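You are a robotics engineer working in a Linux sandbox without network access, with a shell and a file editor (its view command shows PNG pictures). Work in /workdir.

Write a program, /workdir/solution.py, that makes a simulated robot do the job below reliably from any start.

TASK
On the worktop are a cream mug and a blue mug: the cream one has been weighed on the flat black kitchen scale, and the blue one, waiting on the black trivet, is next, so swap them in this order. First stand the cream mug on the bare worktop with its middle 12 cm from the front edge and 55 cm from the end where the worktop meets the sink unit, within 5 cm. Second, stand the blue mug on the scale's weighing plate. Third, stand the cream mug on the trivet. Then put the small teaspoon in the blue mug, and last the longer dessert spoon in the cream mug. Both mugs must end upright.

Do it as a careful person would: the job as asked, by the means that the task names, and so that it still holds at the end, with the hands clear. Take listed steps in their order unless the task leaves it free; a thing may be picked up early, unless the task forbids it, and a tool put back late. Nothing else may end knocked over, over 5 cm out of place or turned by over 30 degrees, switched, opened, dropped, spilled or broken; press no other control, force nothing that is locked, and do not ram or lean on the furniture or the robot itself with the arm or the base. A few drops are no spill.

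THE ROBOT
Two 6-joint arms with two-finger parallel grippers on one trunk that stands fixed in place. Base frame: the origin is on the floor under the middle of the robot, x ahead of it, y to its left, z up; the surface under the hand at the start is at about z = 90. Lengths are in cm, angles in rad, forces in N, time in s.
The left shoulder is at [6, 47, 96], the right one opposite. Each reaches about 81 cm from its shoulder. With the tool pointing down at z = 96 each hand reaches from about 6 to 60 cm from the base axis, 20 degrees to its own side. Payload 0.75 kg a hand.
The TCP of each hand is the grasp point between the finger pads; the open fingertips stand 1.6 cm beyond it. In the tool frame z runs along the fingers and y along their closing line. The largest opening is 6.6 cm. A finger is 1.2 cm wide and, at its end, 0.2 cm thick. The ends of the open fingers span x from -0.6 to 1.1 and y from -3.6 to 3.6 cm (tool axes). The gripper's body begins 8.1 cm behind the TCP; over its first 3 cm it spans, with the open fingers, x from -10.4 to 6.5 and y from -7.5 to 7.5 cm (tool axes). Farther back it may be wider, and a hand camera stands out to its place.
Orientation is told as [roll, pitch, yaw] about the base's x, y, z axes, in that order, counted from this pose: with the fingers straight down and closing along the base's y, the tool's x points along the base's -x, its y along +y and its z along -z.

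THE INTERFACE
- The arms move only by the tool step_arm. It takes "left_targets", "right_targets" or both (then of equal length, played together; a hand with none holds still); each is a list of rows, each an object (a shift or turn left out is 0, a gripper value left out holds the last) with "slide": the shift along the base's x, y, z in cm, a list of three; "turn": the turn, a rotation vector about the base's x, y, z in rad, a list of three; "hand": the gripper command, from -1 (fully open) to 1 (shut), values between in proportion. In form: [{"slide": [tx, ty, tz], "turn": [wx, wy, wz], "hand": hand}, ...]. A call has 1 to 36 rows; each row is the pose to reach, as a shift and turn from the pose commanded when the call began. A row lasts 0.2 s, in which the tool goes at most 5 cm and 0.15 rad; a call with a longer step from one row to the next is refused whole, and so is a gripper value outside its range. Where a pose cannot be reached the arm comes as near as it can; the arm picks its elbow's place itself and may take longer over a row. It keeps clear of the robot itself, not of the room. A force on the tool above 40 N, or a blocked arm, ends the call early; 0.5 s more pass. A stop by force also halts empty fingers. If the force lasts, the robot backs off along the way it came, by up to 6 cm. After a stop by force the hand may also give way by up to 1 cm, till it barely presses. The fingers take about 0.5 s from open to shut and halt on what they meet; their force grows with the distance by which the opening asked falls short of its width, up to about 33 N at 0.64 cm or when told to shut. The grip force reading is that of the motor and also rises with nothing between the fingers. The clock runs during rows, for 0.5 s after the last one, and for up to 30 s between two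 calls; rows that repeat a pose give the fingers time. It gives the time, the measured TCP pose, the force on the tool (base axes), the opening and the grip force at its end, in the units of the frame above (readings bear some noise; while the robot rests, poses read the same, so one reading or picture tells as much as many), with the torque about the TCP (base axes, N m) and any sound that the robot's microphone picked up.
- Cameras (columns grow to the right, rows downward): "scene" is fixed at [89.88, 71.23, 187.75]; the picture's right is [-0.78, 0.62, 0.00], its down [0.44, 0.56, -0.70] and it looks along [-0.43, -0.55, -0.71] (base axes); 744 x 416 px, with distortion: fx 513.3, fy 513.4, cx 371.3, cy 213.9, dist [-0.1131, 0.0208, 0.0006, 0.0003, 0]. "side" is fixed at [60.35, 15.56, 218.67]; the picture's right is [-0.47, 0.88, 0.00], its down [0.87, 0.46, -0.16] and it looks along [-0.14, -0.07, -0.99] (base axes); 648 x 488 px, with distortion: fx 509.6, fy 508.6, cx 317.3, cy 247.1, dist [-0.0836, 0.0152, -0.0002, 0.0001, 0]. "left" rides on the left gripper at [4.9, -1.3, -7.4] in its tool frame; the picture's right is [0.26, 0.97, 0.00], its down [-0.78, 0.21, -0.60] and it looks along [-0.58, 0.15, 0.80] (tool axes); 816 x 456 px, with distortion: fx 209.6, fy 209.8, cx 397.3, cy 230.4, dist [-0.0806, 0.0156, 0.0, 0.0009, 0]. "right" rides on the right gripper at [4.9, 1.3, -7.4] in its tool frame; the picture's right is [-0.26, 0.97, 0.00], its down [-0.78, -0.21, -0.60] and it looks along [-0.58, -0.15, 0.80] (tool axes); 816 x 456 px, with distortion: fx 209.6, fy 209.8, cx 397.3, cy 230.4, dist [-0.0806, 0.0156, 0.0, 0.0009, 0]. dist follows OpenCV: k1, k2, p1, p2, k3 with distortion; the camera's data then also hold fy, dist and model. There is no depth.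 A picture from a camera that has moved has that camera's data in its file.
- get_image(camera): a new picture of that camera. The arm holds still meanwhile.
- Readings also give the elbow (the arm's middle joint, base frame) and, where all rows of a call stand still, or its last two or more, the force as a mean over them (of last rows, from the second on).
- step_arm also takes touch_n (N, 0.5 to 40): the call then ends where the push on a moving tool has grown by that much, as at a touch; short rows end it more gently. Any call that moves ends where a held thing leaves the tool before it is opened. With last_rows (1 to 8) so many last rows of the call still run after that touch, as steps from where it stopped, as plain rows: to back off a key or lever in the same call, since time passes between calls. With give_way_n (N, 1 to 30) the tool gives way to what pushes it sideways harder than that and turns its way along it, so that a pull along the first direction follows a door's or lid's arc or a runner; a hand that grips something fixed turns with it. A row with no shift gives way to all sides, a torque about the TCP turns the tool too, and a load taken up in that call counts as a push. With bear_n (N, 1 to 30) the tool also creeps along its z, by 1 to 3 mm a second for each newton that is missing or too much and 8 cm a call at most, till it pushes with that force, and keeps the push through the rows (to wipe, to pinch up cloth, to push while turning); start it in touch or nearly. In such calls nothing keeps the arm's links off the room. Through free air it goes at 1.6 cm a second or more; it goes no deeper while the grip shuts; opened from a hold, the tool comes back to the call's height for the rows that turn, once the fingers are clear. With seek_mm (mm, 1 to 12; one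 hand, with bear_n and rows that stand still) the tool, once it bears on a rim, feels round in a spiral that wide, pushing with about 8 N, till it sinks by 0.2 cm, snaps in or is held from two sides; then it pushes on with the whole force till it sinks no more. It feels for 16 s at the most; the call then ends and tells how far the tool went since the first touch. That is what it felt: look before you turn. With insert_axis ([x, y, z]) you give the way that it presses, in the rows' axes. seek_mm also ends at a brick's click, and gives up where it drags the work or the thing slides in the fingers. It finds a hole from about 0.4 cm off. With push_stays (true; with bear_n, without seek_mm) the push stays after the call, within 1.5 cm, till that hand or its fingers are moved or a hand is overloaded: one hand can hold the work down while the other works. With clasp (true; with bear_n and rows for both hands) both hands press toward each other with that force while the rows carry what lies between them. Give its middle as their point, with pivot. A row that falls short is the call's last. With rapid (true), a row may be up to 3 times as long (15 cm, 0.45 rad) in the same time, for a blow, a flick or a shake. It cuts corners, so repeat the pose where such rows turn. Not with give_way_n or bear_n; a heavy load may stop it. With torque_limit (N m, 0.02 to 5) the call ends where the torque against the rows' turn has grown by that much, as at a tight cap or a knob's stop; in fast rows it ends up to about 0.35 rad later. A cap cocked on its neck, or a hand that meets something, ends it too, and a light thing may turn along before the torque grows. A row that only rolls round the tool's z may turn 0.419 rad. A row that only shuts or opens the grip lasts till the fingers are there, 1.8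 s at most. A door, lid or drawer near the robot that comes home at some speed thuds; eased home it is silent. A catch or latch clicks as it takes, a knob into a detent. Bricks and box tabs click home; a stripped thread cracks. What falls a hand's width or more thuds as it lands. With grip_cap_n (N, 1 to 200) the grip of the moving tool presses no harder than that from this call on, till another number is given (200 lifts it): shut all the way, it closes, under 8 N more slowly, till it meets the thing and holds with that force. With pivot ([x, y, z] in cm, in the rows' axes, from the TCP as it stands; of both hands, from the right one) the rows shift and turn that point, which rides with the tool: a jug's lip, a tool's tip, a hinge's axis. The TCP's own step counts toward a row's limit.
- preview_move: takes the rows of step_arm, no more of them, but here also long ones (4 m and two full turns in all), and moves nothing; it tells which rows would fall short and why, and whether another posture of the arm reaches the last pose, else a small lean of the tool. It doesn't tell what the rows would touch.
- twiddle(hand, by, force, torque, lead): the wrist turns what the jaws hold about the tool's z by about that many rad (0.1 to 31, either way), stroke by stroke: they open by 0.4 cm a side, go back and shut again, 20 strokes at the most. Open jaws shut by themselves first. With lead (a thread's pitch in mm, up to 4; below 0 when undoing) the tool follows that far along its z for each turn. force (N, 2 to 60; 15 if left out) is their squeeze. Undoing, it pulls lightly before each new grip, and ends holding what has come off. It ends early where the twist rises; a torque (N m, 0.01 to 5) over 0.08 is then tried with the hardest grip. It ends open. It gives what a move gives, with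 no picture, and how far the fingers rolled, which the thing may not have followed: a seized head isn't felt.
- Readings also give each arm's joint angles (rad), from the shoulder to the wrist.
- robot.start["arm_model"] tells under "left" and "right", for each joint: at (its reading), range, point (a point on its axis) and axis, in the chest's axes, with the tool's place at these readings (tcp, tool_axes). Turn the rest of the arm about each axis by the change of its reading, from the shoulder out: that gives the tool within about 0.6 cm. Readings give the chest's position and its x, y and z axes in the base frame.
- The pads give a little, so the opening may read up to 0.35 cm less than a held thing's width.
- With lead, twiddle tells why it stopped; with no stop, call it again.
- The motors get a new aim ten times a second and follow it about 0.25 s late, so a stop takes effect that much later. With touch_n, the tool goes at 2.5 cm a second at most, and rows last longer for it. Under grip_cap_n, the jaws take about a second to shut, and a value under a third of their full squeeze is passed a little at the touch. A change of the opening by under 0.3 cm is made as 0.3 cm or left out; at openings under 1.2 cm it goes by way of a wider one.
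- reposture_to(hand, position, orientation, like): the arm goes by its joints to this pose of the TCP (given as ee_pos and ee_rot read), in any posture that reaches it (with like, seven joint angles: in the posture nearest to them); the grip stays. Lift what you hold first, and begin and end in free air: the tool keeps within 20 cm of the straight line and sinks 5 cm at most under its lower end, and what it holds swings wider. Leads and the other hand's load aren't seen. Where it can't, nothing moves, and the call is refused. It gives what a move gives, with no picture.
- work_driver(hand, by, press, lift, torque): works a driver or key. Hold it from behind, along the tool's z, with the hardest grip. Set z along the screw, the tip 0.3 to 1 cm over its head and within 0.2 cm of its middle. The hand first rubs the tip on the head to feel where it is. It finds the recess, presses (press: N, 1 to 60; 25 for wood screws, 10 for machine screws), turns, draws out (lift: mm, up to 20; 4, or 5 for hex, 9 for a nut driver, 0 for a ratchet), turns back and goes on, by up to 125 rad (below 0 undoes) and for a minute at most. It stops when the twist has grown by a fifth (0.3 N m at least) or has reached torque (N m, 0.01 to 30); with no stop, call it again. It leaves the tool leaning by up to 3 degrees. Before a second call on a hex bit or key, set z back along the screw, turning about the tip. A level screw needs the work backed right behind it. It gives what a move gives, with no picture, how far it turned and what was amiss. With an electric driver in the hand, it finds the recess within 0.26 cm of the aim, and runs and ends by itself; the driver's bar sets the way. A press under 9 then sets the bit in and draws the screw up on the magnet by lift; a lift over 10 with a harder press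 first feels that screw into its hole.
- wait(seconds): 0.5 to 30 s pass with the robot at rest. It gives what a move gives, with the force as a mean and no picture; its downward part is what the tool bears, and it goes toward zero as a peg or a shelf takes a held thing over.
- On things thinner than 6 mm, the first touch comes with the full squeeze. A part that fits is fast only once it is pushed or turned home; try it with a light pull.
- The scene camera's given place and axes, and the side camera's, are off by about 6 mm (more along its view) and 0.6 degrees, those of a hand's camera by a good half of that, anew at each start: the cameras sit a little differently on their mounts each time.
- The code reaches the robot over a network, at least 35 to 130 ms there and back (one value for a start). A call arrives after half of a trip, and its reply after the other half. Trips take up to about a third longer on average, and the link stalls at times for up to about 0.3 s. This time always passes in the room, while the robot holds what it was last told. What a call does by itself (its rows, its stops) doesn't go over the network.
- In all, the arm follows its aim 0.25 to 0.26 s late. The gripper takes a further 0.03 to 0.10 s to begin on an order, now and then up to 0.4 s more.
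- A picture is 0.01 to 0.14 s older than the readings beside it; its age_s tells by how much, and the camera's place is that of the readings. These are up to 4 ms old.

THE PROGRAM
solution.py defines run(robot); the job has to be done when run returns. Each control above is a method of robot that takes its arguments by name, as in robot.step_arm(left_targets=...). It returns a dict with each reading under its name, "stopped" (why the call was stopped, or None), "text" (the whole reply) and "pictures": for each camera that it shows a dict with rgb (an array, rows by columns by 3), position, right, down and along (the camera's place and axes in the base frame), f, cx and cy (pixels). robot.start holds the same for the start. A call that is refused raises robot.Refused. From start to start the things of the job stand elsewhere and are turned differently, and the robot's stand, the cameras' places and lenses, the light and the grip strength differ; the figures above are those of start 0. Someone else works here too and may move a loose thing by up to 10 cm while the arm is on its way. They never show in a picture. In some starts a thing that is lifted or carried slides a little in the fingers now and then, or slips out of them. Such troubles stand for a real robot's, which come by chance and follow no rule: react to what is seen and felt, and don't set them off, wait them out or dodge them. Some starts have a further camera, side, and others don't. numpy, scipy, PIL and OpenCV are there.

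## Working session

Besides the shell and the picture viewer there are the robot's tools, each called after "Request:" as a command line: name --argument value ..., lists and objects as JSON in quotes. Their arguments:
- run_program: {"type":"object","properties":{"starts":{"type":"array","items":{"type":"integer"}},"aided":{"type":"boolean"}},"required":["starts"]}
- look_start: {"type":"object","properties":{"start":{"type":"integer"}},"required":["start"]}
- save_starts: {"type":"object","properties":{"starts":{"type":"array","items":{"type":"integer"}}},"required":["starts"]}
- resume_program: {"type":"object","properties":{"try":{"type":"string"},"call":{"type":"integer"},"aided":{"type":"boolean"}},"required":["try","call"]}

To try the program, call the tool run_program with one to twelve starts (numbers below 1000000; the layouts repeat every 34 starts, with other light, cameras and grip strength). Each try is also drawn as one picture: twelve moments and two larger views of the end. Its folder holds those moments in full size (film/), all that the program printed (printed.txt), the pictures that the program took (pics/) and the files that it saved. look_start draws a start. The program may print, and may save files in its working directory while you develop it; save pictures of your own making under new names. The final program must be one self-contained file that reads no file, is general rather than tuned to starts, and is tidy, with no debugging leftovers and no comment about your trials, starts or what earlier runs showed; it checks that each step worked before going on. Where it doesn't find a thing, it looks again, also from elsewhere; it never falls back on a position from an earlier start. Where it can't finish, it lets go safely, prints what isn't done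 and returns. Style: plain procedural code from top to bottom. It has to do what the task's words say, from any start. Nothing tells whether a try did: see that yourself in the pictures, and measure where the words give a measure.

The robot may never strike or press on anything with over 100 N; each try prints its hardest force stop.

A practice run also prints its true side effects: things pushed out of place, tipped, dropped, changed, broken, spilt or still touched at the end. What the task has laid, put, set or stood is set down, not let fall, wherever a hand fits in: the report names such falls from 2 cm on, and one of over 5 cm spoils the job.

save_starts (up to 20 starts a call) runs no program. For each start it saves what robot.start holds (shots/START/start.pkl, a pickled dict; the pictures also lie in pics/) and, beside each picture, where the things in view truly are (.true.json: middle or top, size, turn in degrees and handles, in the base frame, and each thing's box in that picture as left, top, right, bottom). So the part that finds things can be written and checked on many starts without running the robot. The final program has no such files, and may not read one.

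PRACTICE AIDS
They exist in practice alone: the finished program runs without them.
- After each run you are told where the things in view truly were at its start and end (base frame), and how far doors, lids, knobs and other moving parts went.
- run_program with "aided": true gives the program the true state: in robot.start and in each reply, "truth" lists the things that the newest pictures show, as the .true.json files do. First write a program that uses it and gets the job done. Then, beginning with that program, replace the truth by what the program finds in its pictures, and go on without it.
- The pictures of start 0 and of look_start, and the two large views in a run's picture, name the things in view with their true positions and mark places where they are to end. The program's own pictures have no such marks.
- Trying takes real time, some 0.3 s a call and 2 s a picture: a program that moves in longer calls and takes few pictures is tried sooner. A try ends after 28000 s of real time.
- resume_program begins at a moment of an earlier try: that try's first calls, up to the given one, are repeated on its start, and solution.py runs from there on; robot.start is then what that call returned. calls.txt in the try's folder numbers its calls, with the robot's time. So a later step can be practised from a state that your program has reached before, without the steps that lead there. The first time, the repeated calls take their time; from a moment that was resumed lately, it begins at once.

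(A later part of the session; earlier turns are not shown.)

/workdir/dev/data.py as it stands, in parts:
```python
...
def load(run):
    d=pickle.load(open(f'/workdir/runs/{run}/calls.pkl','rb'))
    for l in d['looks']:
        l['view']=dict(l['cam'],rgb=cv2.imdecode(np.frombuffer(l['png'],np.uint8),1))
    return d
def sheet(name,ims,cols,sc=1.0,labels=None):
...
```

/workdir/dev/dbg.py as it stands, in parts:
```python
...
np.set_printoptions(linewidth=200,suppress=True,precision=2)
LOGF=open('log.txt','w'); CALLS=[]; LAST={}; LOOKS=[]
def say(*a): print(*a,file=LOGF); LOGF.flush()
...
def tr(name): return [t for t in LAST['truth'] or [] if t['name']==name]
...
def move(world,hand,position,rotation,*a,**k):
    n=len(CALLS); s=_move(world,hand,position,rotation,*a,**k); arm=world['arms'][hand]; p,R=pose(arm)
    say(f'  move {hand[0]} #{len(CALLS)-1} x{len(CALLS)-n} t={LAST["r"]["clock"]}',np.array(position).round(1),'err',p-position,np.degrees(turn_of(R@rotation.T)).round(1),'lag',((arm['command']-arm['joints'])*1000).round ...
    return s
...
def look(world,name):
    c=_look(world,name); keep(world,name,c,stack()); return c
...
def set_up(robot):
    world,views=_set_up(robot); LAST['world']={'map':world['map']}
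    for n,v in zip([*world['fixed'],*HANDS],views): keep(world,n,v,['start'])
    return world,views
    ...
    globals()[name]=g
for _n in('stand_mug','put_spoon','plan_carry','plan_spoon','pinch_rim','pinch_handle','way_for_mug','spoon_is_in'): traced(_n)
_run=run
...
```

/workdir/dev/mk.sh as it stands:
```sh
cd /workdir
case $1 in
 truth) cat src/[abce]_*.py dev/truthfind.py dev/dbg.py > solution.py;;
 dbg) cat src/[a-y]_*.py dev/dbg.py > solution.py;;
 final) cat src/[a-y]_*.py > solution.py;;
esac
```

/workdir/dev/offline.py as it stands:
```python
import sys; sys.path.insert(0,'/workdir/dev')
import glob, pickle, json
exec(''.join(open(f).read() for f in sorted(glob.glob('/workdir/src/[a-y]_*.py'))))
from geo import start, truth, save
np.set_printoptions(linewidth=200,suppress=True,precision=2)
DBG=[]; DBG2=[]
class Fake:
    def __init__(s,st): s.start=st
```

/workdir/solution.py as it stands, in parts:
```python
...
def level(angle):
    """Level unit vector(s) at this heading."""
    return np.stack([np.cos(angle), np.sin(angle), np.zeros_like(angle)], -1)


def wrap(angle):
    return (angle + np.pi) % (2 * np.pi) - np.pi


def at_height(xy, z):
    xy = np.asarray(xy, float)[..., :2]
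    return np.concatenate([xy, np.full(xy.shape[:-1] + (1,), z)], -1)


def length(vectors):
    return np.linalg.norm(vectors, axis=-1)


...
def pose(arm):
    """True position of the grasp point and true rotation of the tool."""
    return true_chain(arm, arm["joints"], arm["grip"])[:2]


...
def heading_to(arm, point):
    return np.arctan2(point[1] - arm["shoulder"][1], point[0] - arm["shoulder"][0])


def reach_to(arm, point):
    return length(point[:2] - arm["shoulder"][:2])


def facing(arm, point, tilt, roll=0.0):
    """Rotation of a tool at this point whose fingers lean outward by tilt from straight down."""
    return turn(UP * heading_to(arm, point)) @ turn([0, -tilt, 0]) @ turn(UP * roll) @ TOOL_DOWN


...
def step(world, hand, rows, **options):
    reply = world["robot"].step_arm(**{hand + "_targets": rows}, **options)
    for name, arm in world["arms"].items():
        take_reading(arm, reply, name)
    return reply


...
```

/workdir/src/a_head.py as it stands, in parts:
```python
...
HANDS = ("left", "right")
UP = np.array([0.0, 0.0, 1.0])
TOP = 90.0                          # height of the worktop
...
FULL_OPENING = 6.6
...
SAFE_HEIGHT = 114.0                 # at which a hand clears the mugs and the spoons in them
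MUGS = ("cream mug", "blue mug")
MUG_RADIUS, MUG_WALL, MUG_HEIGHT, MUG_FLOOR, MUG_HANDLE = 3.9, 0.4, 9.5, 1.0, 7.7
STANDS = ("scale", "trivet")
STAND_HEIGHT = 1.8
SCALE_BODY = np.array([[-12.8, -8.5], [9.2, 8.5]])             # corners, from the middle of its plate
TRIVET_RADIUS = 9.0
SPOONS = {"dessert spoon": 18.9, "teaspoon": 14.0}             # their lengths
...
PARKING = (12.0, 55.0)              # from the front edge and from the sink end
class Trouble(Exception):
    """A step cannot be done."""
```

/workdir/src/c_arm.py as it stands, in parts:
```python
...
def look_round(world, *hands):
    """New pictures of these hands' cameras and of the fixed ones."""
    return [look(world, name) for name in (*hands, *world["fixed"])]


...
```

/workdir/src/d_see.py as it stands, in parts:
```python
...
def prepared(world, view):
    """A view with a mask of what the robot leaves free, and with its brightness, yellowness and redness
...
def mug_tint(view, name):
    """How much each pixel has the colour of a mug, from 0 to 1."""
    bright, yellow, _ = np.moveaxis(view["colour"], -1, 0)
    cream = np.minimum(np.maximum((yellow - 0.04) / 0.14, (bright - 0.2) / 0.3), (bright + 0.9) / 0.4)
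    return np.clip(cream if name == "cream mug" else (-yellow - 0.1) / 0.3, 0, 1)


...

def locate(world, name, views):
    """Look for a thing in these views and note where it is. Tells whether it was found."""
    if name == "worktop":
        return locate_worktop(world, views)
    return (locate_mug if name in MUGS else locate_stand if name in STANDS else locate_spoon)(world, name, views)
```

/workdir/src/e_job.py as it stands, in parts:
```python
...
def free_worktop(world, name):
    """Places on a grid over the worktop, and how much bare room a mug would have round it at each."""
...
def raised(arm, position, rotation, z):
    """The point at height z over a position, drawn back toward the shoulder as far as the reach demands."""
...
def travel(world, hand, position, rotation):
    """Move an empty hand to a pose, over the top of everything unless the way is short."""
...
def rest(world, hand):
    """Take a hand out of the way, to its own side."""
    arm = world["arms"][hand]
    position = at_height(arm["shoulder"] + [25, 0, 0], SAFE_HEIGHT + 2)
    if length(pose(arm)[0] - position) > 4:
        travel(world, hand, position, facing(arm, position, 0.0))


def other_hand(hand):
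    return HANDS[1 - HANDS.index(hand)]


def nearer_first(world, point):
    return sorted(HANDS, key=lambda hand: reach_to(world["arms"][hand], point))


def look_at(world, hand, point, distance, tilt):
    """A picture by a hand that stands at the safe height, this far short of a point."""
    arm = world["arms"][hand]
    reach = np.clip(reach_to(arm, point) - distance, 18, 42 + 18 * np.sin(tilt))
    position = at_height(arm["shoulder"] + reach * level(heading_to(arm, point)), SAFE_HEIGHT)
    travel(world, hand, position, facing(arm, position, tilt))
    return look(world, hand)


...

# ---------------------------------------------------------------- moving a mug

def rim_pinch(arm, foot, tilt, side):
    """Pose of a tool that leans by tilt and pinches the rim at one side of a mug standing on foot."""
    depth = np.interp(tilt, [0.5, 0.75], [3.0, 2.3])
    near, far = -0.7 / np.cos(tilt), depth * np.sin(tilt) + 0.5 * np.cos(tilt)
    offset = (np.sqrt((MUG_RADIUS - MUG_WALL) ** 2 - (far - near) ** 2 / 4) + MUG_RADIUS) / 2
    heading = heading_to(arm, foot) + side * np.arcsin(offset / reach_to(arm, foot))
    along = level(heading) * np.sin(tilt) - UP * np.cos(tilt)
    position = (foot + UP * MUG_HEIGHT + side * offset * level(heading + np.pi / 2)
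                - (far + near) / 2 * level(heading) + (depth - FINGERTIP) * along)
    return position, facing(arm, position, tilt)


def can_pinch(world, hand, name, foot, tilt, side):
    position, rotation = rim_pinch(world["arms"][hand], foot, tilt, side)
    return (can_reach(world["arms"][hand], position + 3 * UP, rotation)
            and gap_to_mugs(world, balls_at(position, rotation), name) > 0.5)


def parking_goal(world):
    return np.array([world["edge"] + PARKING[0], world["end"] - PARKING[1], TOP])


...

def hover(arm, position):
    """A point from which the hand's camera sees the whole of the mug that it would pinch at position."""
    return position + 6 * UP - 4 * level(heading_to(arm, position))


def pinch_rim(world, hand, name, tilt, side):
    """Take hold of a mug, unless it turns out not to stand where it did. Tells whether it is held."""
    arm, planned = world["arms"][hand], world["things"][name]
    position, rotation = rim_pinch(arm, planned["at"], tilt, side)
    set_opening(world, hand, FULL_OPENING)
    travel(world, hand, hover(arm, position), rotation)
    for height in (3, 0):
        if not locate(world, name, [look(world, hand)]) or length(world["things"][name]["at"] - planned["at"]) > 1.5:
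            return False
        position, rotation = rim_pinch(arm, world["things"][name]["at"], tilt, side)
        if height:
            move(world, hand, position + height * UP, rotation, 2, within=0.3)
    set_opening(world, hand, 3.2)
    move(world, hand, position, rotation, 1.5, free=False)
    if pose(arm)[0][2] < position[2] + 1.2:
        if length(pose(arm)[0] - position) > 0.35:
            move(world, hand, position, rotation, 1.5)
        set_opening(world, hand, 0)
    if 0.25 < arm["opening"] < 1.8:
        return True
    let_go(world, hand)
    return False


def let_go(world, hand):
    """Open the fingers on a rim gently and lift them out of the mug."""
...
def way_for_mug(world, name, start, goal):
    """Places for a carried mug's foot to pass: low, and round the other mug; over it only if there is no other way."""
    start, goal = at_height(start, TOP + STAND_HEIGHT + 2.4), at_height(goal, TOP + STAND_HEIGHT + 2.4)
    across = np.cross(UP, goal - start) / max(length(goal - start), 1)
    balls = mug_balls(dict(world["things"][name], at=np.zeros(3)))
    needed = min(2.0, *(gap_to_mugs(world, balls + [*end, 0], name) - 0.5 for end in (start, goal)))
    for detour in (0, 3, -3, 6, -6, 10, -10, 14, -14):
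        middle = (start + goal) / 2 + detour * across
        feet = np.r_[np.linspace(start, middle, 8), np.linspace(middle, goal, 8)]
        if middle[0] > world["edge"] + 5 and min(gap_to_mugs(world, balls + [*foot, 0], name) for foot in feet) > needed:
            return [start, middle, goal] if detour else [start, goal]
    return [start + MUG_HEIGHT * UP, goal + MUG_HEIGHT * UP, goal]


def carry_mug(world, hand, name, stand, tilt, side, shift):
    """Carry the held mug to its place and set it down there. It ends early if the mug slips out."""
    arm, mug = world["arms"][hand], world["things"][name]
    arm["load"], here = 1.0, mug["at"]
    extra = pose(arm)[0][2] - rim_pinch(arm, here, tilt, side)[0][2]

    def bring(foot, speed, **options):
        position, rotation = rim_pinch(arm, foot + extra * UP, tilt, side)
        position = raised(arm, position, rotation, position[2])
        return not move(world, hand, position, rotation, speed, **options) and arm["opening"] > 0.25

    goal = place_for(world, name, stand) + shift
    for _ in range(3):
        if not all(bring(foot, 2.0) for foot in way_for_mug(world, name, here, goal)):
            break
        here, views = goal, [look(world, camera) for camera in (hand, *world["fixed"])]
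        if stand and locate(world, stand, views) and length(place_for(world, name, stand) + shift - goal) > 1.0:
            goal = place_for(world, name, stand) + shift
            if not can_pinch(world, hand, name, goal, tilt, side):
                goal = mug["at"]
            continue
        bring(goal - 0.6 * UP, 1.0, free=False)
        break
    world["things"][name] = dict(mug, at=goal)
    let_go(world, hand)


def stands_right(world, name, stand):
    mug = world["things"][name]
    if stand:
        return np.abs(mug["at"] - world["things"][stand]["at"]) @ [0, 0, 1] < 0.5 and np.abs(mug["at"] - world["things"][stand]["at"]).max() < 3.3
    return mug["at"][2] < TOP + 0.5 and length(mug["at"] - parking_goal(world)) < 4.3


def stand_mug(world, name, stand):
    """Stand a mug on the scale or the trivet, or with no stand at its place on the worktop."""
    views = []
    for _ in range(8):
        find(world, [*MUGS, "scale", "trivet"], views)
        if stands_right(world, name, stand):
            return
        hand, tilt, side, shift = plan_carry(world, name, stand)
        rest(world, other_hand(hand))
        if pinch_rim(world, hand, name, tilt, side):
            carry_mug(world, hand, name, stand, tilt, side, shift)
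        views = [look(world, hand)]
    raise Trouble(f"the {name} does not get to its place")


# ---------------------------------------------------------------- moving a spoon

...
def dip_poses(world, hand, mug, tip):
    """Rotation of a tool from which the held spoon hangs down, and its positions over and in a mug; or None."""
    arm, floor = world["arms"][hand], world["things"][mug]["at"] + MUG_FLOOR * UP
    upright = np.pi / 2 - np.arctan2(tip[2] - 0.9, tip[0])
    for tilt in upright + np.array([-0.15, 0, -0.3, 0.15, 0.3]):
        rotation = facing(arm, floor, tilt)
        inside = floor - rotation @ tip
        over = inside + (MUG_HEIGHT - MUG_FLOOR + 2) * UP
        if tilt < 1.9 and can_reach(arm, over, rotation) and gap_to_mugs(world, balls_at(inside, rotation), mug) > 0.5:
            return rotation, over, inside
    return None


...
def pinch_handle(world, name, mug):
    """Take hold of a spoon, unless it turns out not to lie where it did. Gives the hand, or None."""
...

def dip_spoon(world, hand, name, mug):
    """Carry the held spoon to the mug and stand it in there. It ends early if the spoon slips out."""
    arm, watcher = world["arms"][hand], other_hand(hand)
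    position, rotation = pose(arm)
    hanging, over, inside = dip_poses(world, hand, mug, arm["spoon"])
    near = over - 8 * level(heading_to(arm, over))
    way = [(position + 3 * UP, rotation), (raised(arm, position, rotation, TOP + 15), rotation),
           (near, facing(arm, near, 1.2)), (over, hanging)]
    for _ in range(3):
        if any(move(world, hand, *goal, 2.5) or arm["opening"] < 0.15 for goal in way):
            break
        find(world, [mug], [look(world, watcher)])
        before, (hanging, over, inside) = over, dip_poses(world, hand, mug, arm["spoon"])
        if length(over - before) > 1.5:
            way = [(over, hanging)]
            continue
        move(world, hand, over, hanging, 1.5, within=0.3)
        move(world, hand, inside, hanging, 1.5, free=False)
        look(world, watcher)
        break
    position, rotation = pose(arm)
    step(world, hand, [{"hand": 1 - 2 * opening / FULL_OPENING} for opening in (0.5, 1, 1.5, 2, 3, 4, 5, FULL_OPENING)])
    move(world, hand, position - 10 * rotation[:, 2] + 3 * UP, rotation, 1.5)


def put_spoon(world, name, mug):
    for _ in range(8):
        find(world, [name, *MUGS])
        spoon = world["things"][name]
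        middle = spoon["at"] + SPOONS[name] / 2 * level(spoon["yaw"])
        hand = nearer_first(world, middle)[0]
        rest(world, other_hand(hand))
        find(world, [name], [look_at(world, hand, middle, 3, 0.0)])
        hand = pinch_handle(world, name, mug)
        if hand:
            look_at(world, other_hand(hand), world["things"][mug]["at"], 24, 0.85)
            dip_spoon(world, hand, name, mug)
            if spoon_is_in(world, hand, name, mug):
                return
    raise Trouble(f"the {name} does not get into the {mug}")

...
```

```bash
cd /workdir && python - <<'E'
def sub(f,a,b,n=1):
    s=open(f).read(); assert s.count(a)>=1,(f,a); s=s.replace(a,b) if n==0 else s.replace(a,b,n); open(f,'w').write(s)
def between(f,a,b,new):
    s=open(f).read(); i=s.index(a); j=s.index(b,i) if b else len(s); open(f,'w').write(s[:i]+new+s[j:])
sub('src/d_see.py','rival)\n\n\n\ndef locate(','rival)\n\n\ndef locate(')
open('src/d_see.py','a').write('\n\n')
e='src/e_job.py'
between(e,'def look_at(','# ---------------------------------------------------------------- moving a mug','''def aim_camera(world, hand, point, distance, tilt):
    """Stand a hand at the safe height, this far short of a point and facing it."""
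    arm = world["arms"][hand]
    reach = np.clip(reach_to(arm, point) - distance, 18, 42 + 18 * np.sin(tilt))
    position = at_height(arm["shoulder"] + reach * level(heading_to(arm, point)), SAFE_HEIGHT)
    travel(world, hand, position, facing(arm, position, tilt))


def find(world, names, views):
    """Find things in their order: in these views, else near where they were last, else all over the worktop."""
    for name in names:
        lookouts = [world["things"][name]["at"]] if name in world["things"] else []
        lookouts += [at_height([x, y * side], TOP) for x, y in ((50, 8), (36, 20), (48, 32), (34, 2)) for side in (1, -1)]
        while not locate(world, name, views):
            if not lookouts:
                raise Trouble(f"the {name} cannot be found")
            hand = nearer_first(world, lookouts[0])[0]
            rest(world, other_hand(hand))
            aim_camera(world, hand, lookouts.pop(0), 14, 0.3)
            views = look_round(world, hand)


def survey(world, views):
    """Find the worktop and the things on it, in the first views and from nearer by."""
    find(world, ["worktop"], views)
    for hand, y in zip(HANDS, (16, -26)):
        aim_camera(world, hand, at_height([world["edge"] + 10, y], TOP), 4, 0.0)
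        views = [*views, look(world, hand)]
    find(world, MUGS, views)
    for stand, mug in zip(STANDS, MUGS):
        world["things"][stand] = dict(world["things"][mug], yaw=0.0)
    find(world, [*STANDS, *MUGS], views)
    find(world, SPOONS, views[-2:])


''')
sub(e,'depth = np.interp(tilt, [0.5, 0.75], [3.0, 2.3])','depth = np.interp(tilt, [0.5, 0.8], [3.0, 2.1])')
between(e,'def parking_goal(','def hover(','''def can_take(world, hand, name, tilt, side):
    """Whether a mug can be pinched so where it stands, clear of its handle."""
    mug = world["things"][name]
    apart = wrap(heading_to(world["arms"][hand], mug["at"]) + side * np.pi / 2 - mug["yaw"])
    return abs(apart) > 1.1 and can_pinch(world, hand, name, mug["at"], tilt, side)


def off_parking(world, name, feet):
    """How far the middle of a mug at these feet is from its place on the worktop."""
    middle = feet + MUG_MIDDLE * level(world["things"][name]["yaw"])
    return length(middle[..., :2] - [world["edge"] + PARKING[0], world["end"] - PARKING[1]])


def place_for(world, name, stand):
    """Where the foot of a mug is to go: the middle of a stand, or bare worktop as near the goal as there is room."""
    if stand:
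        return world["things"][stand]["at"]
    places, room = free_worktop(world, name)
    distance = off_parking(world, name, places)
    best = np.argmax(np.minimum(room, 1.8) - 0.5 * distance - 10 * np.maximum(distance - 3.3, 0))
    if room[best] < 0.3:
        raise Trouble("the place on the worktop is not free")
    return places[best]


def plan_carry(world, name, stand):
    """Hand, tilt and side of the most upright pinch that reaches a mug and its place, and the shift from that place.

    A far place on a stand is taken a little toward the arm. If no arm reaches both, the shift leads to
    a bare spot from which the other arm can go on.
    """
    mug, goal = world["things"][name], place_for(world, name, stand)
    pinches = [(hand, tilt, side) for tilt in np.radians(np.arange(16, 56, 3)) for hand in nearer_first(world, goal)
               for side in (1, -1) if can_take(world, hand, name, tilt, side)]
    for hand, tilt, side in pinches:
        for slack in (0, np.interp(tilt, [0.55, 0.85], [0, 3.4]) if stand else 0):
            shift = -slack * level(heading_to(world["arms"][hand], goal))
            if can_pinch(world, hand, name, goal + shift, tilt, side):
                return hand, tilt, side, shift
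    places, room = free_worktop(world, name)
    places = places[room > 3]
    farthest = np.max([length(places[:, :2] - arm["shoulder"][:2]) for arm in world["arms"].values()], axis=0)
    for place in places[np.argsort(farthest + 0.3 * length(places - mug["at"]))[:200:20]]:
        for hand, tilt, side in pinches:
            if length(place - mug["at"]) > 5 and can_pinch(world, hand, name, place, tilt, side):
                return hand, tilt, side, place - goal
    raise Trouble(f"the {name} is out of reach")


''')
sub(e,'''        if not locate(world, name, [look(world, hand)]) or length(world["things"][name]["at"] - planned["at"]) > 1.5:
            return False
        position, rotation = rim_pinch(arm, world["things"][name]["at"], tilt, side)
''','''        mug = locate(world, name, [look(world, hand)]) and world["things"][name]
        if not mug or length(mug["at"] - planned["at"]) > 1.5 or abs(wrap(mug["yaw"] - planned["yaw"])) > 0.5:
            return False
        position, rotation = rim_pinch(arm, mug["at"], tilt, side)
''')
between(e,'    goal = place_for(world, name, stand) + shift\n    for _ in range(3):','# ---------------------------------------------------------------- moving a spoon','''    goal = place_for(world, name, stand) + shift
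    for _ in range(3):
        if not all(bring(foot, 2.0) for foot in way_for_mug(world, name, here, goal)):
            break
        here, world["things"][name] = goal, dict(mug, at=at_height(goal, CARRYING_HEIGHT))
        if stand and locate(world, stand, look_round(world, hand)):
            goal = place_for(world, name, stand) + shift
            if not can_pinch(world, hand, name, goal, tilt, side):
                goal = mug["at"]
        if length(goal - here) < 1:
            bring(here - 0.6 * UP, 1.0, free=False)
            break
    world["things"][name] = dict(mug, at=here)
    let_go(world, hand)


def stands_right(world, name, stand, tolerance):
    foot = world["things"][name]["at"]
    if stand:
        return length(foot - world["things"][stand]["at"]) < tolerance
    return foot[2] < TOP + 0.5 and off_parking(world, name, foot) < tolerance


def stand_mug(world, name, stand, tolerance=4.2):
    """See to it that a mug stands on the scale or the trivet, or with no stand at its place on the worktop."""
    hands = []
    for _ in range(8):
        find(world, [*STANDS, *MUGS], look_round(world, *hands))
        if stands_right(world, name, stand, tolerance):
            return
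        hand, tilt, side, shift = plan_carry(world, name, stand)
        rest(world, other_hand(hand))
        if pinch_rim(world, hand, name, tilt, side):
            carry_mug(world, hand, name, stand, tilt, side, shift)
        hands = [hand]
    raise Trouble(f"the {name} does not get to its place")


''')
sub(e,'start, goal = at_height(start, TOP + STAND_HEIGHT + 2.4), at_height(goal, TOP + STAND_HEIGHT + 2.4)','start, goal = at_height(start, CARRYING_HEIGHT), at_height(goal, CARRYING_HEIGHT)')
sub('src/a_head.py','STANDS = (','MUG_MIDDLE = 0.9                    # from its axis toward its handle\nSTANDS = (')
sub('src/a_head.py','SCALE_BODY = ','CARRYING_HEIGHT = 94.2              # of a mug\'s foot\nSCALE_BODY = ')
sub(e,'over = inside + (MUG_HEIGHT - MUG_FLOOR + 2) * UP','over = inside + (MUG_HEIGHT - MUG_FLOOR + 3.5) * UP')
between(e,'def dip_spoon(',None,'''def dip_spoon(world, hand, name, mug):
    """Carry the held spoon to the mug and stand it in there, or else lay it back. It ends early if it slips out."""
    arm, watcher, things = world["arms"][hand], other_hand(hand), world["things"]
    position, rotation = pose(arm)
    way_up = [position + 0.2 * UP, position + 3 * UP, raised(arm, position, rotation, TOP + 15)]

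    def bring(*poses):
        return all(not move(world, hand, *goal, 2.5) and arm["opening"] > 0.15 for goal in poses)

    going = bring(*((point, rotation) for point in way_up[1:]))
    for _ in range(4):
        poses, planned = dip_poses(world, hand, mug, arm["spoon"]), things[mug]["at"]
        if not going or not poses:
            break
        hanging, over, inside = poses
        near = over - 8 * level(heading_to(arm, over))
        aim_camera(world, watcher, planned, 24, 0.85)
        going = bring((near, facing(arm, near, 1.2)), (over, hanging))
        if going and locate(world, mug, look_round(world, watcher)) and length(things[mug]["at"] - planned) < 1.5:
            shift = things[mug]["at"] - planned
            move(world, hand, over + shift, hanging, 1.5, within=0.3)
            move(world, hand, inside + shift, hanging, 1.5, free=False)
            release_spoon(world, hand)
            return True
        rest(world, hand)
        find(world, [*STANDS, *MUGS], look_round(world, watcher))
    if arm["opening"] > 0.15:
        travel(world, hand, way_up[-1], rotation)
        bring(*((point, rotation) for point in way_up[1::-1]))
    release_spoon(world, hand)
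    return False


def release_spoon(world, hand):
    """Open the fingers slowly and draw them back."""
    position, rotation = pose(world["arms"][hand])
    step(world, hand, [{"hand": 1 - 2 * opening / FULL_OPENING} for opening in (0.5, 1, 1.5, 2, 3, 4, 5, FULL_OPENING)])
    move(world, hand, position - 10 * rotation[:, 2] + 3 * UP, rotation, 1.5)


def spoon_is_in(world, hand, name, mug):
    aim_camera(world, hand, world["things"][mug]["at"], 8, 0.5)
    look_round(world, hand, other_hand(hand))
    return True


def put_spoon(world, name, mug):
    """Put a spoon from the worktop into a mug."""
    things = world["things"]
    for _ in range(8):
        middle = things[name]["at"] + SPOONS[name] / 2 * level(things[name]["yaw"])
        hand = nearer_first(world, middle)[0]
        rest(world, other_hand(hand))
        aim_camera(world, hand, middle, 3, 0.0)
        find(world, [name], [look(world, hand)])
        hand = pinch_handle(world, name, mug)
        if hand and dip_spoon(world, hand, name, mug) and spoon_is_in(world, hand, name, mug):
            del things[name]
            return
    raise Trouble(f"the {name} does not get into the {mug}")


def check_mugs(world):
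    """Put back a mug that has been moved off its stand since."""
    for hand in HANDS:
        rest(world, hand)
    stand_mug(world, "blue mug", "scale", 5.0)
    stand_mug(world, "cream mug", "trivet", 5.0)


def run(robot):
    steps = [("finding the things", survey),
             ("standing the cream mug on the worktop", stand_mug, "cream mug", None),
             ("standing the blue mug on the scale", stand_mug, "blue mug", "scale"),
             ("standing the cream mug on the trivet", stand_mug, "cream mug", "trivet"),
             ("putting the teaspoon in the blue mug", put_spoon, "teaspoon", "blue mug"),
             ("putting the dessert spoon in the cream mug", put_spoon, "dessert spoon", "cream mug"),
             ("checking that the mugs still stand right", check_mugs)]
    world, views = set_up(robot)
    steps[0] += (views,)
    try:
        while steps:
            _, action, *arguments = steps[0]
            action(world, *arguments)
            steps.pop(0)
    except (Trouble, robot.Refused) as trouble:
        print(f"Not done, as {trouble}:", "; ".join(words for words, *_ in steps))
    for hand in HANDS:
        rest(world, hand)
''')
g='dev/dbg.py'
sub(g,'LOOKS=[]','LOOKS=[]; DBG=[]')
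sub(g,"for _n in('stand_mug'","""def truth_of(world,name,at):
    T=LAST['truth']
    if not T: return None
    out=[]
    for t in T:
        a=np.radians(t.get('yaw',0))
        if name in MUGS and t['name']=='mug': out.append((at_height(np.array(t['centre'])-1.85*level(a),t['foot_top_z'][0]),a))
        if (name,t['name']) in(('teaspoon','teaspoon'),('dessert spoon','spoon')): a=wrap(a+np.pi); out.append((at_height(np.array(t['centre'])-SPOONS[name]/2*level(a),t['foot_top_z'][0]),a))
        if (name,t['name']) in(('scale','kitchen scale pan'),('trivet','trivet')) and 'top' in t: out.append((np.array(t['top']),a+np.pi/2))
    return min(out,key=lambda o:length(o[0]-at)) if out else None
_locate=locate
def locate(world,name,views):
    DBG.clear(); old=world['things'].get(name); t0=time.process_time(); ok=_locate(world,name,views); new=world['things'].get(name)
    if name=='worktop':
        w=tr('clear worktop end'); say(' loc',name,ok,world.get('edge'),world.get('end'),w and (w[0]['top'][0]-33,w[0]['top'][1]+36)); return ok
    s=f' loc #{len(CALLS)-1} {name} {"ok" if ok else "MISS"} '+''.join((v.get('hand') or 'f')[0] for v in views)
    if DBG: s+=f' {np.array(DBG[-1][2:],float)}'
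    if ok:
        s+=f' at {new["at"].round(1)} {np.degrees(new["yaw"]):.0f}'
        if old and length(old['at']-new['at'])>1.2: s+=f' MOVED {length(old["at"]-new["at"]):.1f}'
        t=truth_of(world,name,new['at'])
        if t:
            e=new['at']-t[0]; ey=np.degrees(wrap(new['yaw']-t[1]))*(name!='trivet'); s+=f' err {e.round(1)} {ey:.0f}'+(' BAD' if length(e)>1.3 or abs(ey)>(25 if name in MUGS else 6) else '')
    elif DBG: s+=f' best {DBG[-1][1]}'
    say(s,f'{time.process_time()-t0:.1f}s'); return ok
for _n in('dip_spoon','stand_mug'""")
E
sh dev/mk.sh dbg && python -c "import ast;ast.parse(open('solution.py').read())" && python -m pyflakes solution.py 2>&1 | head; grep -n "look_at" solution.py
```

```text
python3.13: No module named pyflakes
```

Request:
run_program --starts '[3,7,9,20]' --aided true

```text
start 3: the program ran to its end; ended at 244 s after 168 calls; force stops 0; side effects: none; picture: runs/011_start3/film.png
truly, at the start (base frame, cm): mug middle [54.8, 2.6, 96.5], turned -90.0 degrees; clear worktop end top [60.0, 9.0, 90.0], turned -90.0 degrees; mug middle [55.0, -15.4, 96.5], turned -90.0 degrees; kitchen scale pan top [54.8, 4.4, 91.8], turned -90.0 degrees; trivet top [55.0, -13.6, 91.8], turned -90.0 degrees; teaspoon middle [39.3, 21.4, 90.7], turned -87.0 degrees; spoon middle [35.5, -28.5, 90.9], turned -134.0 degrees; kitchen scale tare button middle [44.4, -1.1, 91.9], slid to -0.0 (shut 0.0, open 0.2); trivet middle [55.0, -13.6, 90.9], turned -90.0 degrees; kitchen scale middle [53.0, 4.4, 90.9], turned -90.0 degrees
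truly, at the end (base frame, cm): mug middle [54.8, 2.6, 96.5], turned -90.0 degrees; clear worktop end top [60.0, 9.0, 90.0], turned -90.0 degrees; mug middle [55.0, -15.4, 96.5], turned -90.0 degrees; kitchen scale pan top [54.8, 4.4, 91.8], turned -90.0 degrees; trivet top [55.0, -13.6, 91.8], turned -90.0 degrees; teaspoon middle [39.3, 21.4, 90.7], turned -87.0 degrees; spoon middle [35.5, -28.5, 90.9], turned -134.0 degrees
truly, parts that move: kitchen scale tare button slides from 0 (shut) to 2 (open) mm: -0 at the start, -0 to -0 on the way, -0 at the end
Not done, as the cream mug does not get to its place: standing the cream mug on the worktop; standing the blue mug on the scale; standing the cream mug on the trivet; putting the teaspoon in the blue mug; putting the dessert spoon in the cream mug; checking that the mugs still stand right

start 7: the program ran to its end; ended at 268 s after 157 calls; force stops 0; side effects: none; picture: runs/011_start7/film.png
truly, at the start (base frame, cm): mug middle [54.8, -8.7, 96.5], turned -90.0 degrees; clear worktop end top [60.0, 9.0, 90.0], turned -90.0 degrees; mug middle [55.0, -26.7, 96.5], turned -90.0 degrees; kitchen scale pan top [54.8, -6.9, 91.8], turned -90.0 degrees; trivet top [55.0, -24.9, 91.8], turned -90.0 degrees; teaspoon middle [33.2, 5.0, 90.7], turned 26.0 degrees; spoon middle [38.7, -45.3, 90.9], turned -131.0 degrees; kitchen scale tare button middle [44.4, -12.4, 91.9], slid to -0.0 (shut 0.0, open 0.2); trivet middle [55.0, -24.9, 90.9], turned -90.0 degrees; kitchen scale middle [53.0, -6.9, 90.9], turned -90.0 degrees
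truly, at the end (base frame, cm): mug middle [55.1, -26.6, 96.5], turned -101.0 degrees; clear worktop end top [60.0, 9.0, 90.0], turned -90.0 degrees; mug middle [55.3, -8.4, 96.5], turned -76.0 degrees; kitchen scale pan top [54.8, -6.9, 91.8], turned -90.0 degrees; trivet top [55.0, -24.9, 91.8], turned -90.0 degrees; teaspoon middle [56.5, -8.6, 99.1], turned 137.0 degrees; spoon middle [57.9, -23.8, 100.1], turned -153.0 degrees; trivet middle [55.0, -24.9, 90.9], turned -90.0 degrees; kitchen scale tare button middle [44.4, -12.4, 91.9], slid to -0.0 (shut 0.0, open 0.2)
truly, parts that move: kitchen scale tare button slides from 0 (shut) to 2 (open) mm: -0 at the start, -0 to -0 on the way, -0 at the end; top drawer unit drawer slides from 0 (shut) to 475 (open) mm: 0 at the start, 0 to 0 on the way, 0 at the end

start 9: the program ran to its end; ended at 273 s after 153 calls; force stops 0; side effects: none; picture: runs/011_start9/film.png
truly, at the start (base frame, cm): mug middle [49.8, 8.3, 96.5], turned -90.0 degrees; clear worktop end top [55.0, 14.0, 90.0], turned -90.0 degrees; mug middle [50.0, -9.7, 96.5], turned -90.0 degrees; kitchen scale pan top [49.8, 10.1, 91.8], turned -90.0 degrees; trivet top [50.0, -7.9, 91.8], turned -90.0 degrees; teaspoon middle [25.9, 17.9, 90.7], turned 86.0 degrees; spoon middle [29.4, -33.1, 90.9], turned 34.0 degrees; kitchen scale tare button middle [39.4, 4.6, 91.9], slid to -0.0 (shut 0.0, open 0.2); kitchen scale middle [48.0, 10.1, 90.9], turned -90.0 degrees; trivet middle [50.0, -7.9, 90.9], turned -90.0 degrees
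truly, at the end (base frame, cm): mug middle [49.6, -9.2, 96.5], turned -122.0 degrees; clear worktop end top [55.0, 14.0, 90.0], turned -90.0 degrees; mug middle [50.2, 7.7, 96.5], turned -82.0 degrees; kitchen scale pan top [49.8, 10.1, 91.8], turned -90.0 degrees; trivet top [50.0, -7.9, 91.8], turned -90.0 degrees; teaspoon middle [51.5, 7.7, 99.0], turned 140.0 degrees; spoon middle [53.6, -7.2, 101.3], turned 157.0 degrees; new carbon filter middle [63.0, -65.0, 90.3], its own corners [[45.1, -39.0, 90.4], [45.2, -91.2, 90.4], [80.9, -91.2, 90.4], [81.0, -38.9, 90.4]], 100% lying open; new grease filter middle [63.0, -65.0, 90.1], its own corners [[45.1, -39.0, 90.1], [45.2, -91.2, 90.1], [80.9, -91.2, 90.1], [80.9, -38.9, 90.1]], 100% lying open
truly, parts that move: kitchen scale tare button slides from 0 (shut) to 2 (open) mm: -0 at the start, -0 to -0 on the way, -0 at the end; top drawer unit drawer slides from 0 (shut) to 475 (open) mm: 0 at the start, 0 to 0 on the way, 0 at the end

start 20: the program ran to its end; ended at 791 s after 427 calls; force stops 0; side effects: none; picture: runs/011_start20/film.png
truly, at the start (base frame, cm): mug middle [54.8, 8.4, 96.5], turned -90.0 degrees; clear worktop end top [60.0, 29.0, 90.0], turned -90.0 degrees; mug middle [55.0, -9.6, 96.5], turned -90.0 degrees; kitchen scale pan top [54.8, 10.2, 91.8], turned -90.0 degrees; trivet top [55.0, -7.8, 91.8], turned -90.0 degrees; teaspoon middle [35.7, 29.8, 90.7], turned 156.0 degrees; spoon middle [33.7, -25.2, 90.9], turned 59.0 degrees; top drawer unit drawer middle [50.7, -52.7, 77.8], slid to 0.0 (shut 0.0, open 47.5)
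truly, at the end (base frame, cm): mug middle [54.0, -9.1, 96.5], turned -137.0 degrees; clear worktop end top [60.0, 29.0, 90.0], turned -90.0 degrees; mug middle [56.1, 8.5, 96.5], turned -48.0 degrees; kitchen scale pan top [54.8, 10.2, 91.8], turned -90.0 degrees; trivet top [55.0, -7.8, 91.8], turned -90.0 degrees; teaspoon middle [35.7, 29.8, 90.7], turned 156.0 degrees; spoon middle [56.7, 12.1, 99.7], turned 53.0 degrees; top drawer unit drawer middle [50.7, -52.7, 77.8], slid to 0.0 (shut 0.0, open 47.5)
truly, parts that move: top drawer unit drawer slides from 0 (shut) to 475 (open) mm: 0 at the start, 0 to 0 on the way, 0 at the end; kitchen scale tare button slides from 0 (shut) to 2 (open) mm: -0 at the start, -0 to -0 on the way, -0 at the end
Not done, as the dessert spoon does not get into the cream mug: putting the dessert spoon in the cream mug; checking that the mugs still stand right
```

```bash
cd /workdir && grep -v "  move\|  view" runs/011_start3/log.txt | cut -c1-150 | head -34; echo; grep -v "  move\|  view\| ok .*err" runs/011_start20/log.txt | cut -c1-150 | sed -n 1,75p
```

```text
 loc worktop True 26.860162263861387 45.4413602133387 (27.0, 45.0)
      T 1 mug (54.8, 2.6, 96.5) -90.0 0
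      T 1 mug (55.0, -15.4, 96.5) -90.0 0
      T 1 kitchen scale pan (54.8, 4.4, 91.8) -90.0 None
      T 1 trivet (55.0, -13.6, 91.8) -90.0 None
      T 1 teaspoon (39.3, 21.4, 90.7) -87.0 0
      T 1 spoon (35.5, -28.5, 90.9) -134.0 0
 loc #4 cream mug ok fflrlr [0.89 0.33] at [54.7  4.8 91.8] -85 err [-0.1  0.4  0. ] 5 0.3s
 loc #4 blue mug ok fflrlr [1.2 0.9] at [ 55.  -13.   91.8] -90 err [-0.   0.5  0. ] 0 0.3s
 loc #4 scale ok fflrlr [0.75] at [54.7  4.8 91.8] 0 err [-0.1  0.4  0. ] 0 0.1s
 loc #4 trivet ok fflrlr [0.59] at [ 55.  -13.3  91.8] 0 err [-0.   0.3  0. ] 0 0.1s
 loc #4 cream mug ok fflrlr [0.89 0.33] at [54.7  4.8 91.8] -85 err [-0.1  0.4  0. ] 5 0.3s
 loc #4 blue mug ok fflrlr [1.2 0.9] at [ 55.  -13.   91.8] -90 err [-0.   0.5  0. ] 0 0.3s
 loc #4 dessert spoon ok lr [0.53 0.35] at [ 28.8 -34.9  90. ] 47 err [-0.1  0.4  0. ] 1 0.5s
 loc #4 teaspoon ok lr [0.39 0.28] at [39.4 14.9 90. ] 92 err [-0.3  0.5  0. ] -1 0.5s
== stand_mug cream mug None
 loc #6 scale ok ff [0.74] at [54.8  4.8 91.8] -0 err [0.  0.4 0. ] -0 0.0s
 loc #6 trivet ok ff [0.66] at [ 55.1 -13.1  91.8] 2 err [0.1 0.5 0. ] 0 0.1s
 loc #6 cream mug ok ff [0.96 0.3 ] at [54.7  4.8 91.8] -90 err [-0.1  0.3  0. ] 0 0.2s
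 loc #6 blue mug ok ff [1.15 0.81] at [ 54.9 -13.1  91.8] -90 err [-0.1  0.5  0. ] 0 0.2s
 -> plan_carry cream mug ('left', (0.6981317007977318), 1, ([ 0., -0.,  0.])) cpu 11
 loc #11 cream mug MISS l [0.8  0.13] best [54.79  4.88 91.8 ] 0.1s
 -> pinch_rim left cream mug False cpu 12
 loc #14 scale ok lff [0.69] at [54.8  4.9 91.8] -0 err [0.  0.5 0. ] -0 0.1s
 loc #14 trivet ok lff [0.6] at [ 55.1 -13.2  91.8] 1 err [0.1 0.4 0. ] 0 0.1s
 loc #14 cream mug MISS lff [0.88 0.16] best [54.81  4.85 91.8 ] 0.3s
 loc #19 cream mug MISS lff [0.88 0.15] best [54.75  4.8  91.8 ] 0.3s
 loc #23 cream mug MISS lff [0.89 0.16] best [54.74  4.81 91.8 ] 0.3s
 loc #28 cream mug ok rff [0.96 0.49] at [54.7  4.8 91.8] -85 err [-0.1  0.4  0. ] 5 0.3s
 loc #28 blue mug ok rff [1.19 0.87] at [ 54.9 -13.   91.8] -90 err [-0.1  0.5  0. ] 0 0.3s
 -> plan_carry cream mug ('left', (0.6981317007977318), 1, ([ 0., -0.,  0.])) cpu 18
 loc #33 cream mug MISS l [0.8  0.13] best [54.79  4.87 91.8 ] 0.1s
 -> pinch_rim left cream mug False cpu 19
 loc #36 scale ok lff [0.69] at [54.8  4.9 91.8] -0 err [0.  0.5 0. ] -0 0.1s

 loc worktop True 27.216825205425714 64.7981169110892 (27.0, 65.0)
      T 1 mug (54.8, 8.4, 96.5) -90.0 0
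      T 1 mug (55.0, -9.6, 96.5) -90.0 0
      T 1 kitchen scale pan (54.8, 10.2, 91.8) -90.0 None
      T 1 trivet (55.0, -7.8, 91.8) -90.0 None
      T 1 teaspoon (35.7, 29.8, 90.7) 156.0 0
      T 1 spoon (33.7, -25.2, 90.9) 59.0 0
 loc #4 teaspoon MISS lr [0.38 0.4 ] best [ 35.93 -21.18   4.2 ] 0.5s
== stand_mug cream mug None
 -> plan_carry cream mug ('left', (0.5410520681182421), 1, ([ 0., -0.,  0.])) cpu 13
      T 20 mug (54.8, 8.4, 96.7) -90.0 2
  shut 0.58 33.2
 -> pinch_rim left cream mug True cpu 15
 -> way_for_mug cream mug [([54.84, 10.22, 94.2 ]), ([36.47, 10.55, 94.2 ])] cpu 15
      T 21 mug (54.8, 8.2, 99.1) -90.0 2
      T 22 mug (36.0, 8.7, 99.3) -102.0 2
      T 23 mug (36.0, 8.6, 94.9) -102.0 2
      T 24 mug (35.8, 8.9, 94.7) -106.0 0
 -> stand_mug cream mug None cpu 16
== stand_mug blue mug scale
 -> plan_carry blue mug scale ('right', (0.5410520681182421), 1, ([-20.51, -16.52,  -1.8 ])) cpu 18
  shut 0.58 33.3
 -> pinch_rim right blue mug True cpu 20
 -> way_for_mug blue mug [([55.17, -7.76, 94.2 ]), ([34.47, -6.45, 94.2 ])] cpu 20
      T 47 mug (55.2, -9.4, 99.3) -88.0 1
      T 48 mug (35.0, -7.9, 99.0) -71.0 1
      T 52 mug (35.0, -7.7, 94.8) -71.0 1
      T 53 mug (35.0, -7.6, 94.7) -70.0 0
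 -> plan_carry blue mug scale ('left', (0.5410520681182421), 1, ([ 0., -0.,  0.])) cpu 22
  shut 0.67 33.3
 -> pinch_rim left blue mug True cpu 24
 -> way_for_mug blue mug [([34.55, -6.03, 94.2 ]), ([55.  , 10.07, 94.2 ])] cpu 24
      T 71 mug (34.7, -7.6, 99.4) -73.0 1
      T 72 mug (56.2, 8.5, 99.5) -48.0 1
      T 76 mug (56.2, 8.6, 96.7) -48.0 2
      T 77 mug (56.2, 8.5, 96.5) -48.0 0
 -> stand_mug blue mug scale None cpu 27
== stand_mug cream mug trivet
 -> plan_carry cream mug trivet ('right', (0.6457718232379019), 1, ([0., 0., 0.])) cpu 28
      T 96 mug (35.8, 8.7, 94.8) -108.0 1
  shut 0.74 33.2
 -> pinch_rim right cream mug True cpu 29
 -> way_for_mug cream mug [([36.37, 10.48, 94.2 ]), ([55.33, -7.87, 94.2 ])] cpu 29
      T 97 mug (36.0, 9.1, 99.2) -106.0 5
      T 98 mug (54.3, -8.9, 98.8) -129.0 5
      T 102 mug (54.4, -9.0, 96.7) -130.0 5
      T 103 mug (54.0, -9.1, 96.5) -137.0 0
 -> stand_mug cream mug trivet None cpu 32
== put_spoon teaspoon blue mug
 -> plan_spoon teaspoon blue mug ('right', ([ 35.3, -23.1,  91.6]), ([ 0.,  0., -1.])) cpu 33
  shut 0.29 33.2
 -> pinch_handle teaspoon blue mug right cpu 35
      T 121 spoon (33.8, -25.2, 93.6) 60.0 1
      T 122 spoon (33.7, -25.3, 104.5) 59.0 3
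      T 124 spoon (48.1, 1.9, 114.3) 50.0 66
      T 125 spoon (53.9, 8.8, 114.2) -135.0 95
      T 130 spoon (54.1, 8.5, 102.5) -135.0 96
      T 131 spoon (56.7, 12.1, 99.7) 53.0 46
 -> dip_spoon right teaspoon blue mug True cpu 36
 -> spoon_is_in right teaspoon blue mug True cpu 37
 -> put_spoon teaspoon blue mug None cpu 37
== put_spoon dessert spoon cream mug
 loc #141 dessert spoon MISS l [0.33 0.43] best [28.81 32.52  5.87] 0.6s
 loc #145 dessert spoon MISS lff [0.31 0.52] best [29.04 32.54  5.85] 1.1s
 loc #149 dessert spoon MISS lff [0.25 0.53] best [26.76 34.7   5.79] 1.1s
 loc #154 dessert spoon MISS rff [0.3  0.49] best [29.26 32.34  5.85] 1.1s
 loc #159 dessert spoon MISS lff [0.32 0.52] best [29.04 32.52  5.85] 1.2s
 loc #164 dessert spoon MISS rff [0.29 0.52] best [29.21 32.6   5.83] 1.2s
 -> plan_spoon dessert spoon cream mug ('left', ([25.59, 36.22, 91.6 ]), ([-0.,  0., -1.])) cpu 51
 loc #173 dessert spoon MISS l [0.33 0.35] best [29.18 33.05  5.66] 0.4s
 -> pinch_handle dessert spoon cream mug None cpu 52
 loc #177 dessert spoon MISS l [0.33 0.43] best [28.84 32.49  5.88] 0.5s
 loc #181 dessert spoon MISS lff [0.31 0.51] best [28.99 32.57  5.85] 1.2s
 loc #185 dessert spoon MISS lff [0.25 0.53] best [26.76 34.54  5.8 ] 1.1s
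 loc #190 dessert spoon MISS rff [0.3  0.49] best [29.26 32.34  5.85] 1.2s
```

```bash
cd /workdir && grep "spoon.*#\|#.*spoon" runs/011_start20/log.txt | head -5 | cut -c1-150; grep -h "BAD\|MISS\|MOVED\|STOP" runs/011_start{7,9}/log.txt | cut -c1-150; cat > dev/v3.py <<'E'
from data import *
d=load('011_start3'); l=[l for l in d['looks'] if l['call']==11][0]
v=prepared({'arms':l['arms']},l['view'])
ims=[v['rgb'],mug_tint(v,'cream mug')*255]
d=load('011_start20')
for l in d['looks']:
    if l['call'] in(2,3,4) and l['name'] in HANDS: ims.append(l['view']['rgb'])
sheet('a.png',ims,2)
E
cd dev; python v3.py
```

```text
 loc #4 dessert spoon ok lr [0.41 0.23] at [34.8 28.7 90. ] 141 err [-3.8 45.8  0. ] -98 BAD 0.5s
 loc #4 teaspoon MISS lr [0.38 0.4 ] best [ 35.93 -21.18   4.2 ] 0.5s
 loc #9 teaspoon ok lff [0.39 0.32] at [ 29.5 -33.3  90. ] 61 err [  0.2 -66.    0. ] 85 BAD 1.4s
 loc #112 teaspoon ok r [0.36 0.26] at [ 29.4 -33.3  90. ] 60 err [  0.1 -66.    0. ] 84 BAD 0.5s
 loc #116 teaspoon ok r [0.38 0.32] at [ 28.8 -33.5  90. ] 58 err [ -0.5 -66.2   0. ] 82 BAD 0.5s
 loc #52 cream mug ok rff [0.8  0.49] at [36.5 -8.9 90. ] 165 err [ 0.1 -0.2  0. ] -117 BAD 0.3s
 loc #54 cream mug ok ff [0.8  0.49] at [36.5 -8.9 90. ] 165 err [ 0.1 -0.2  0. ] -117 BAD 0.2s
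 loc #28 cream mug MISS ff [0.27 0.31] best [ 49.56 -15.12  91.8 ] 0.2s
```

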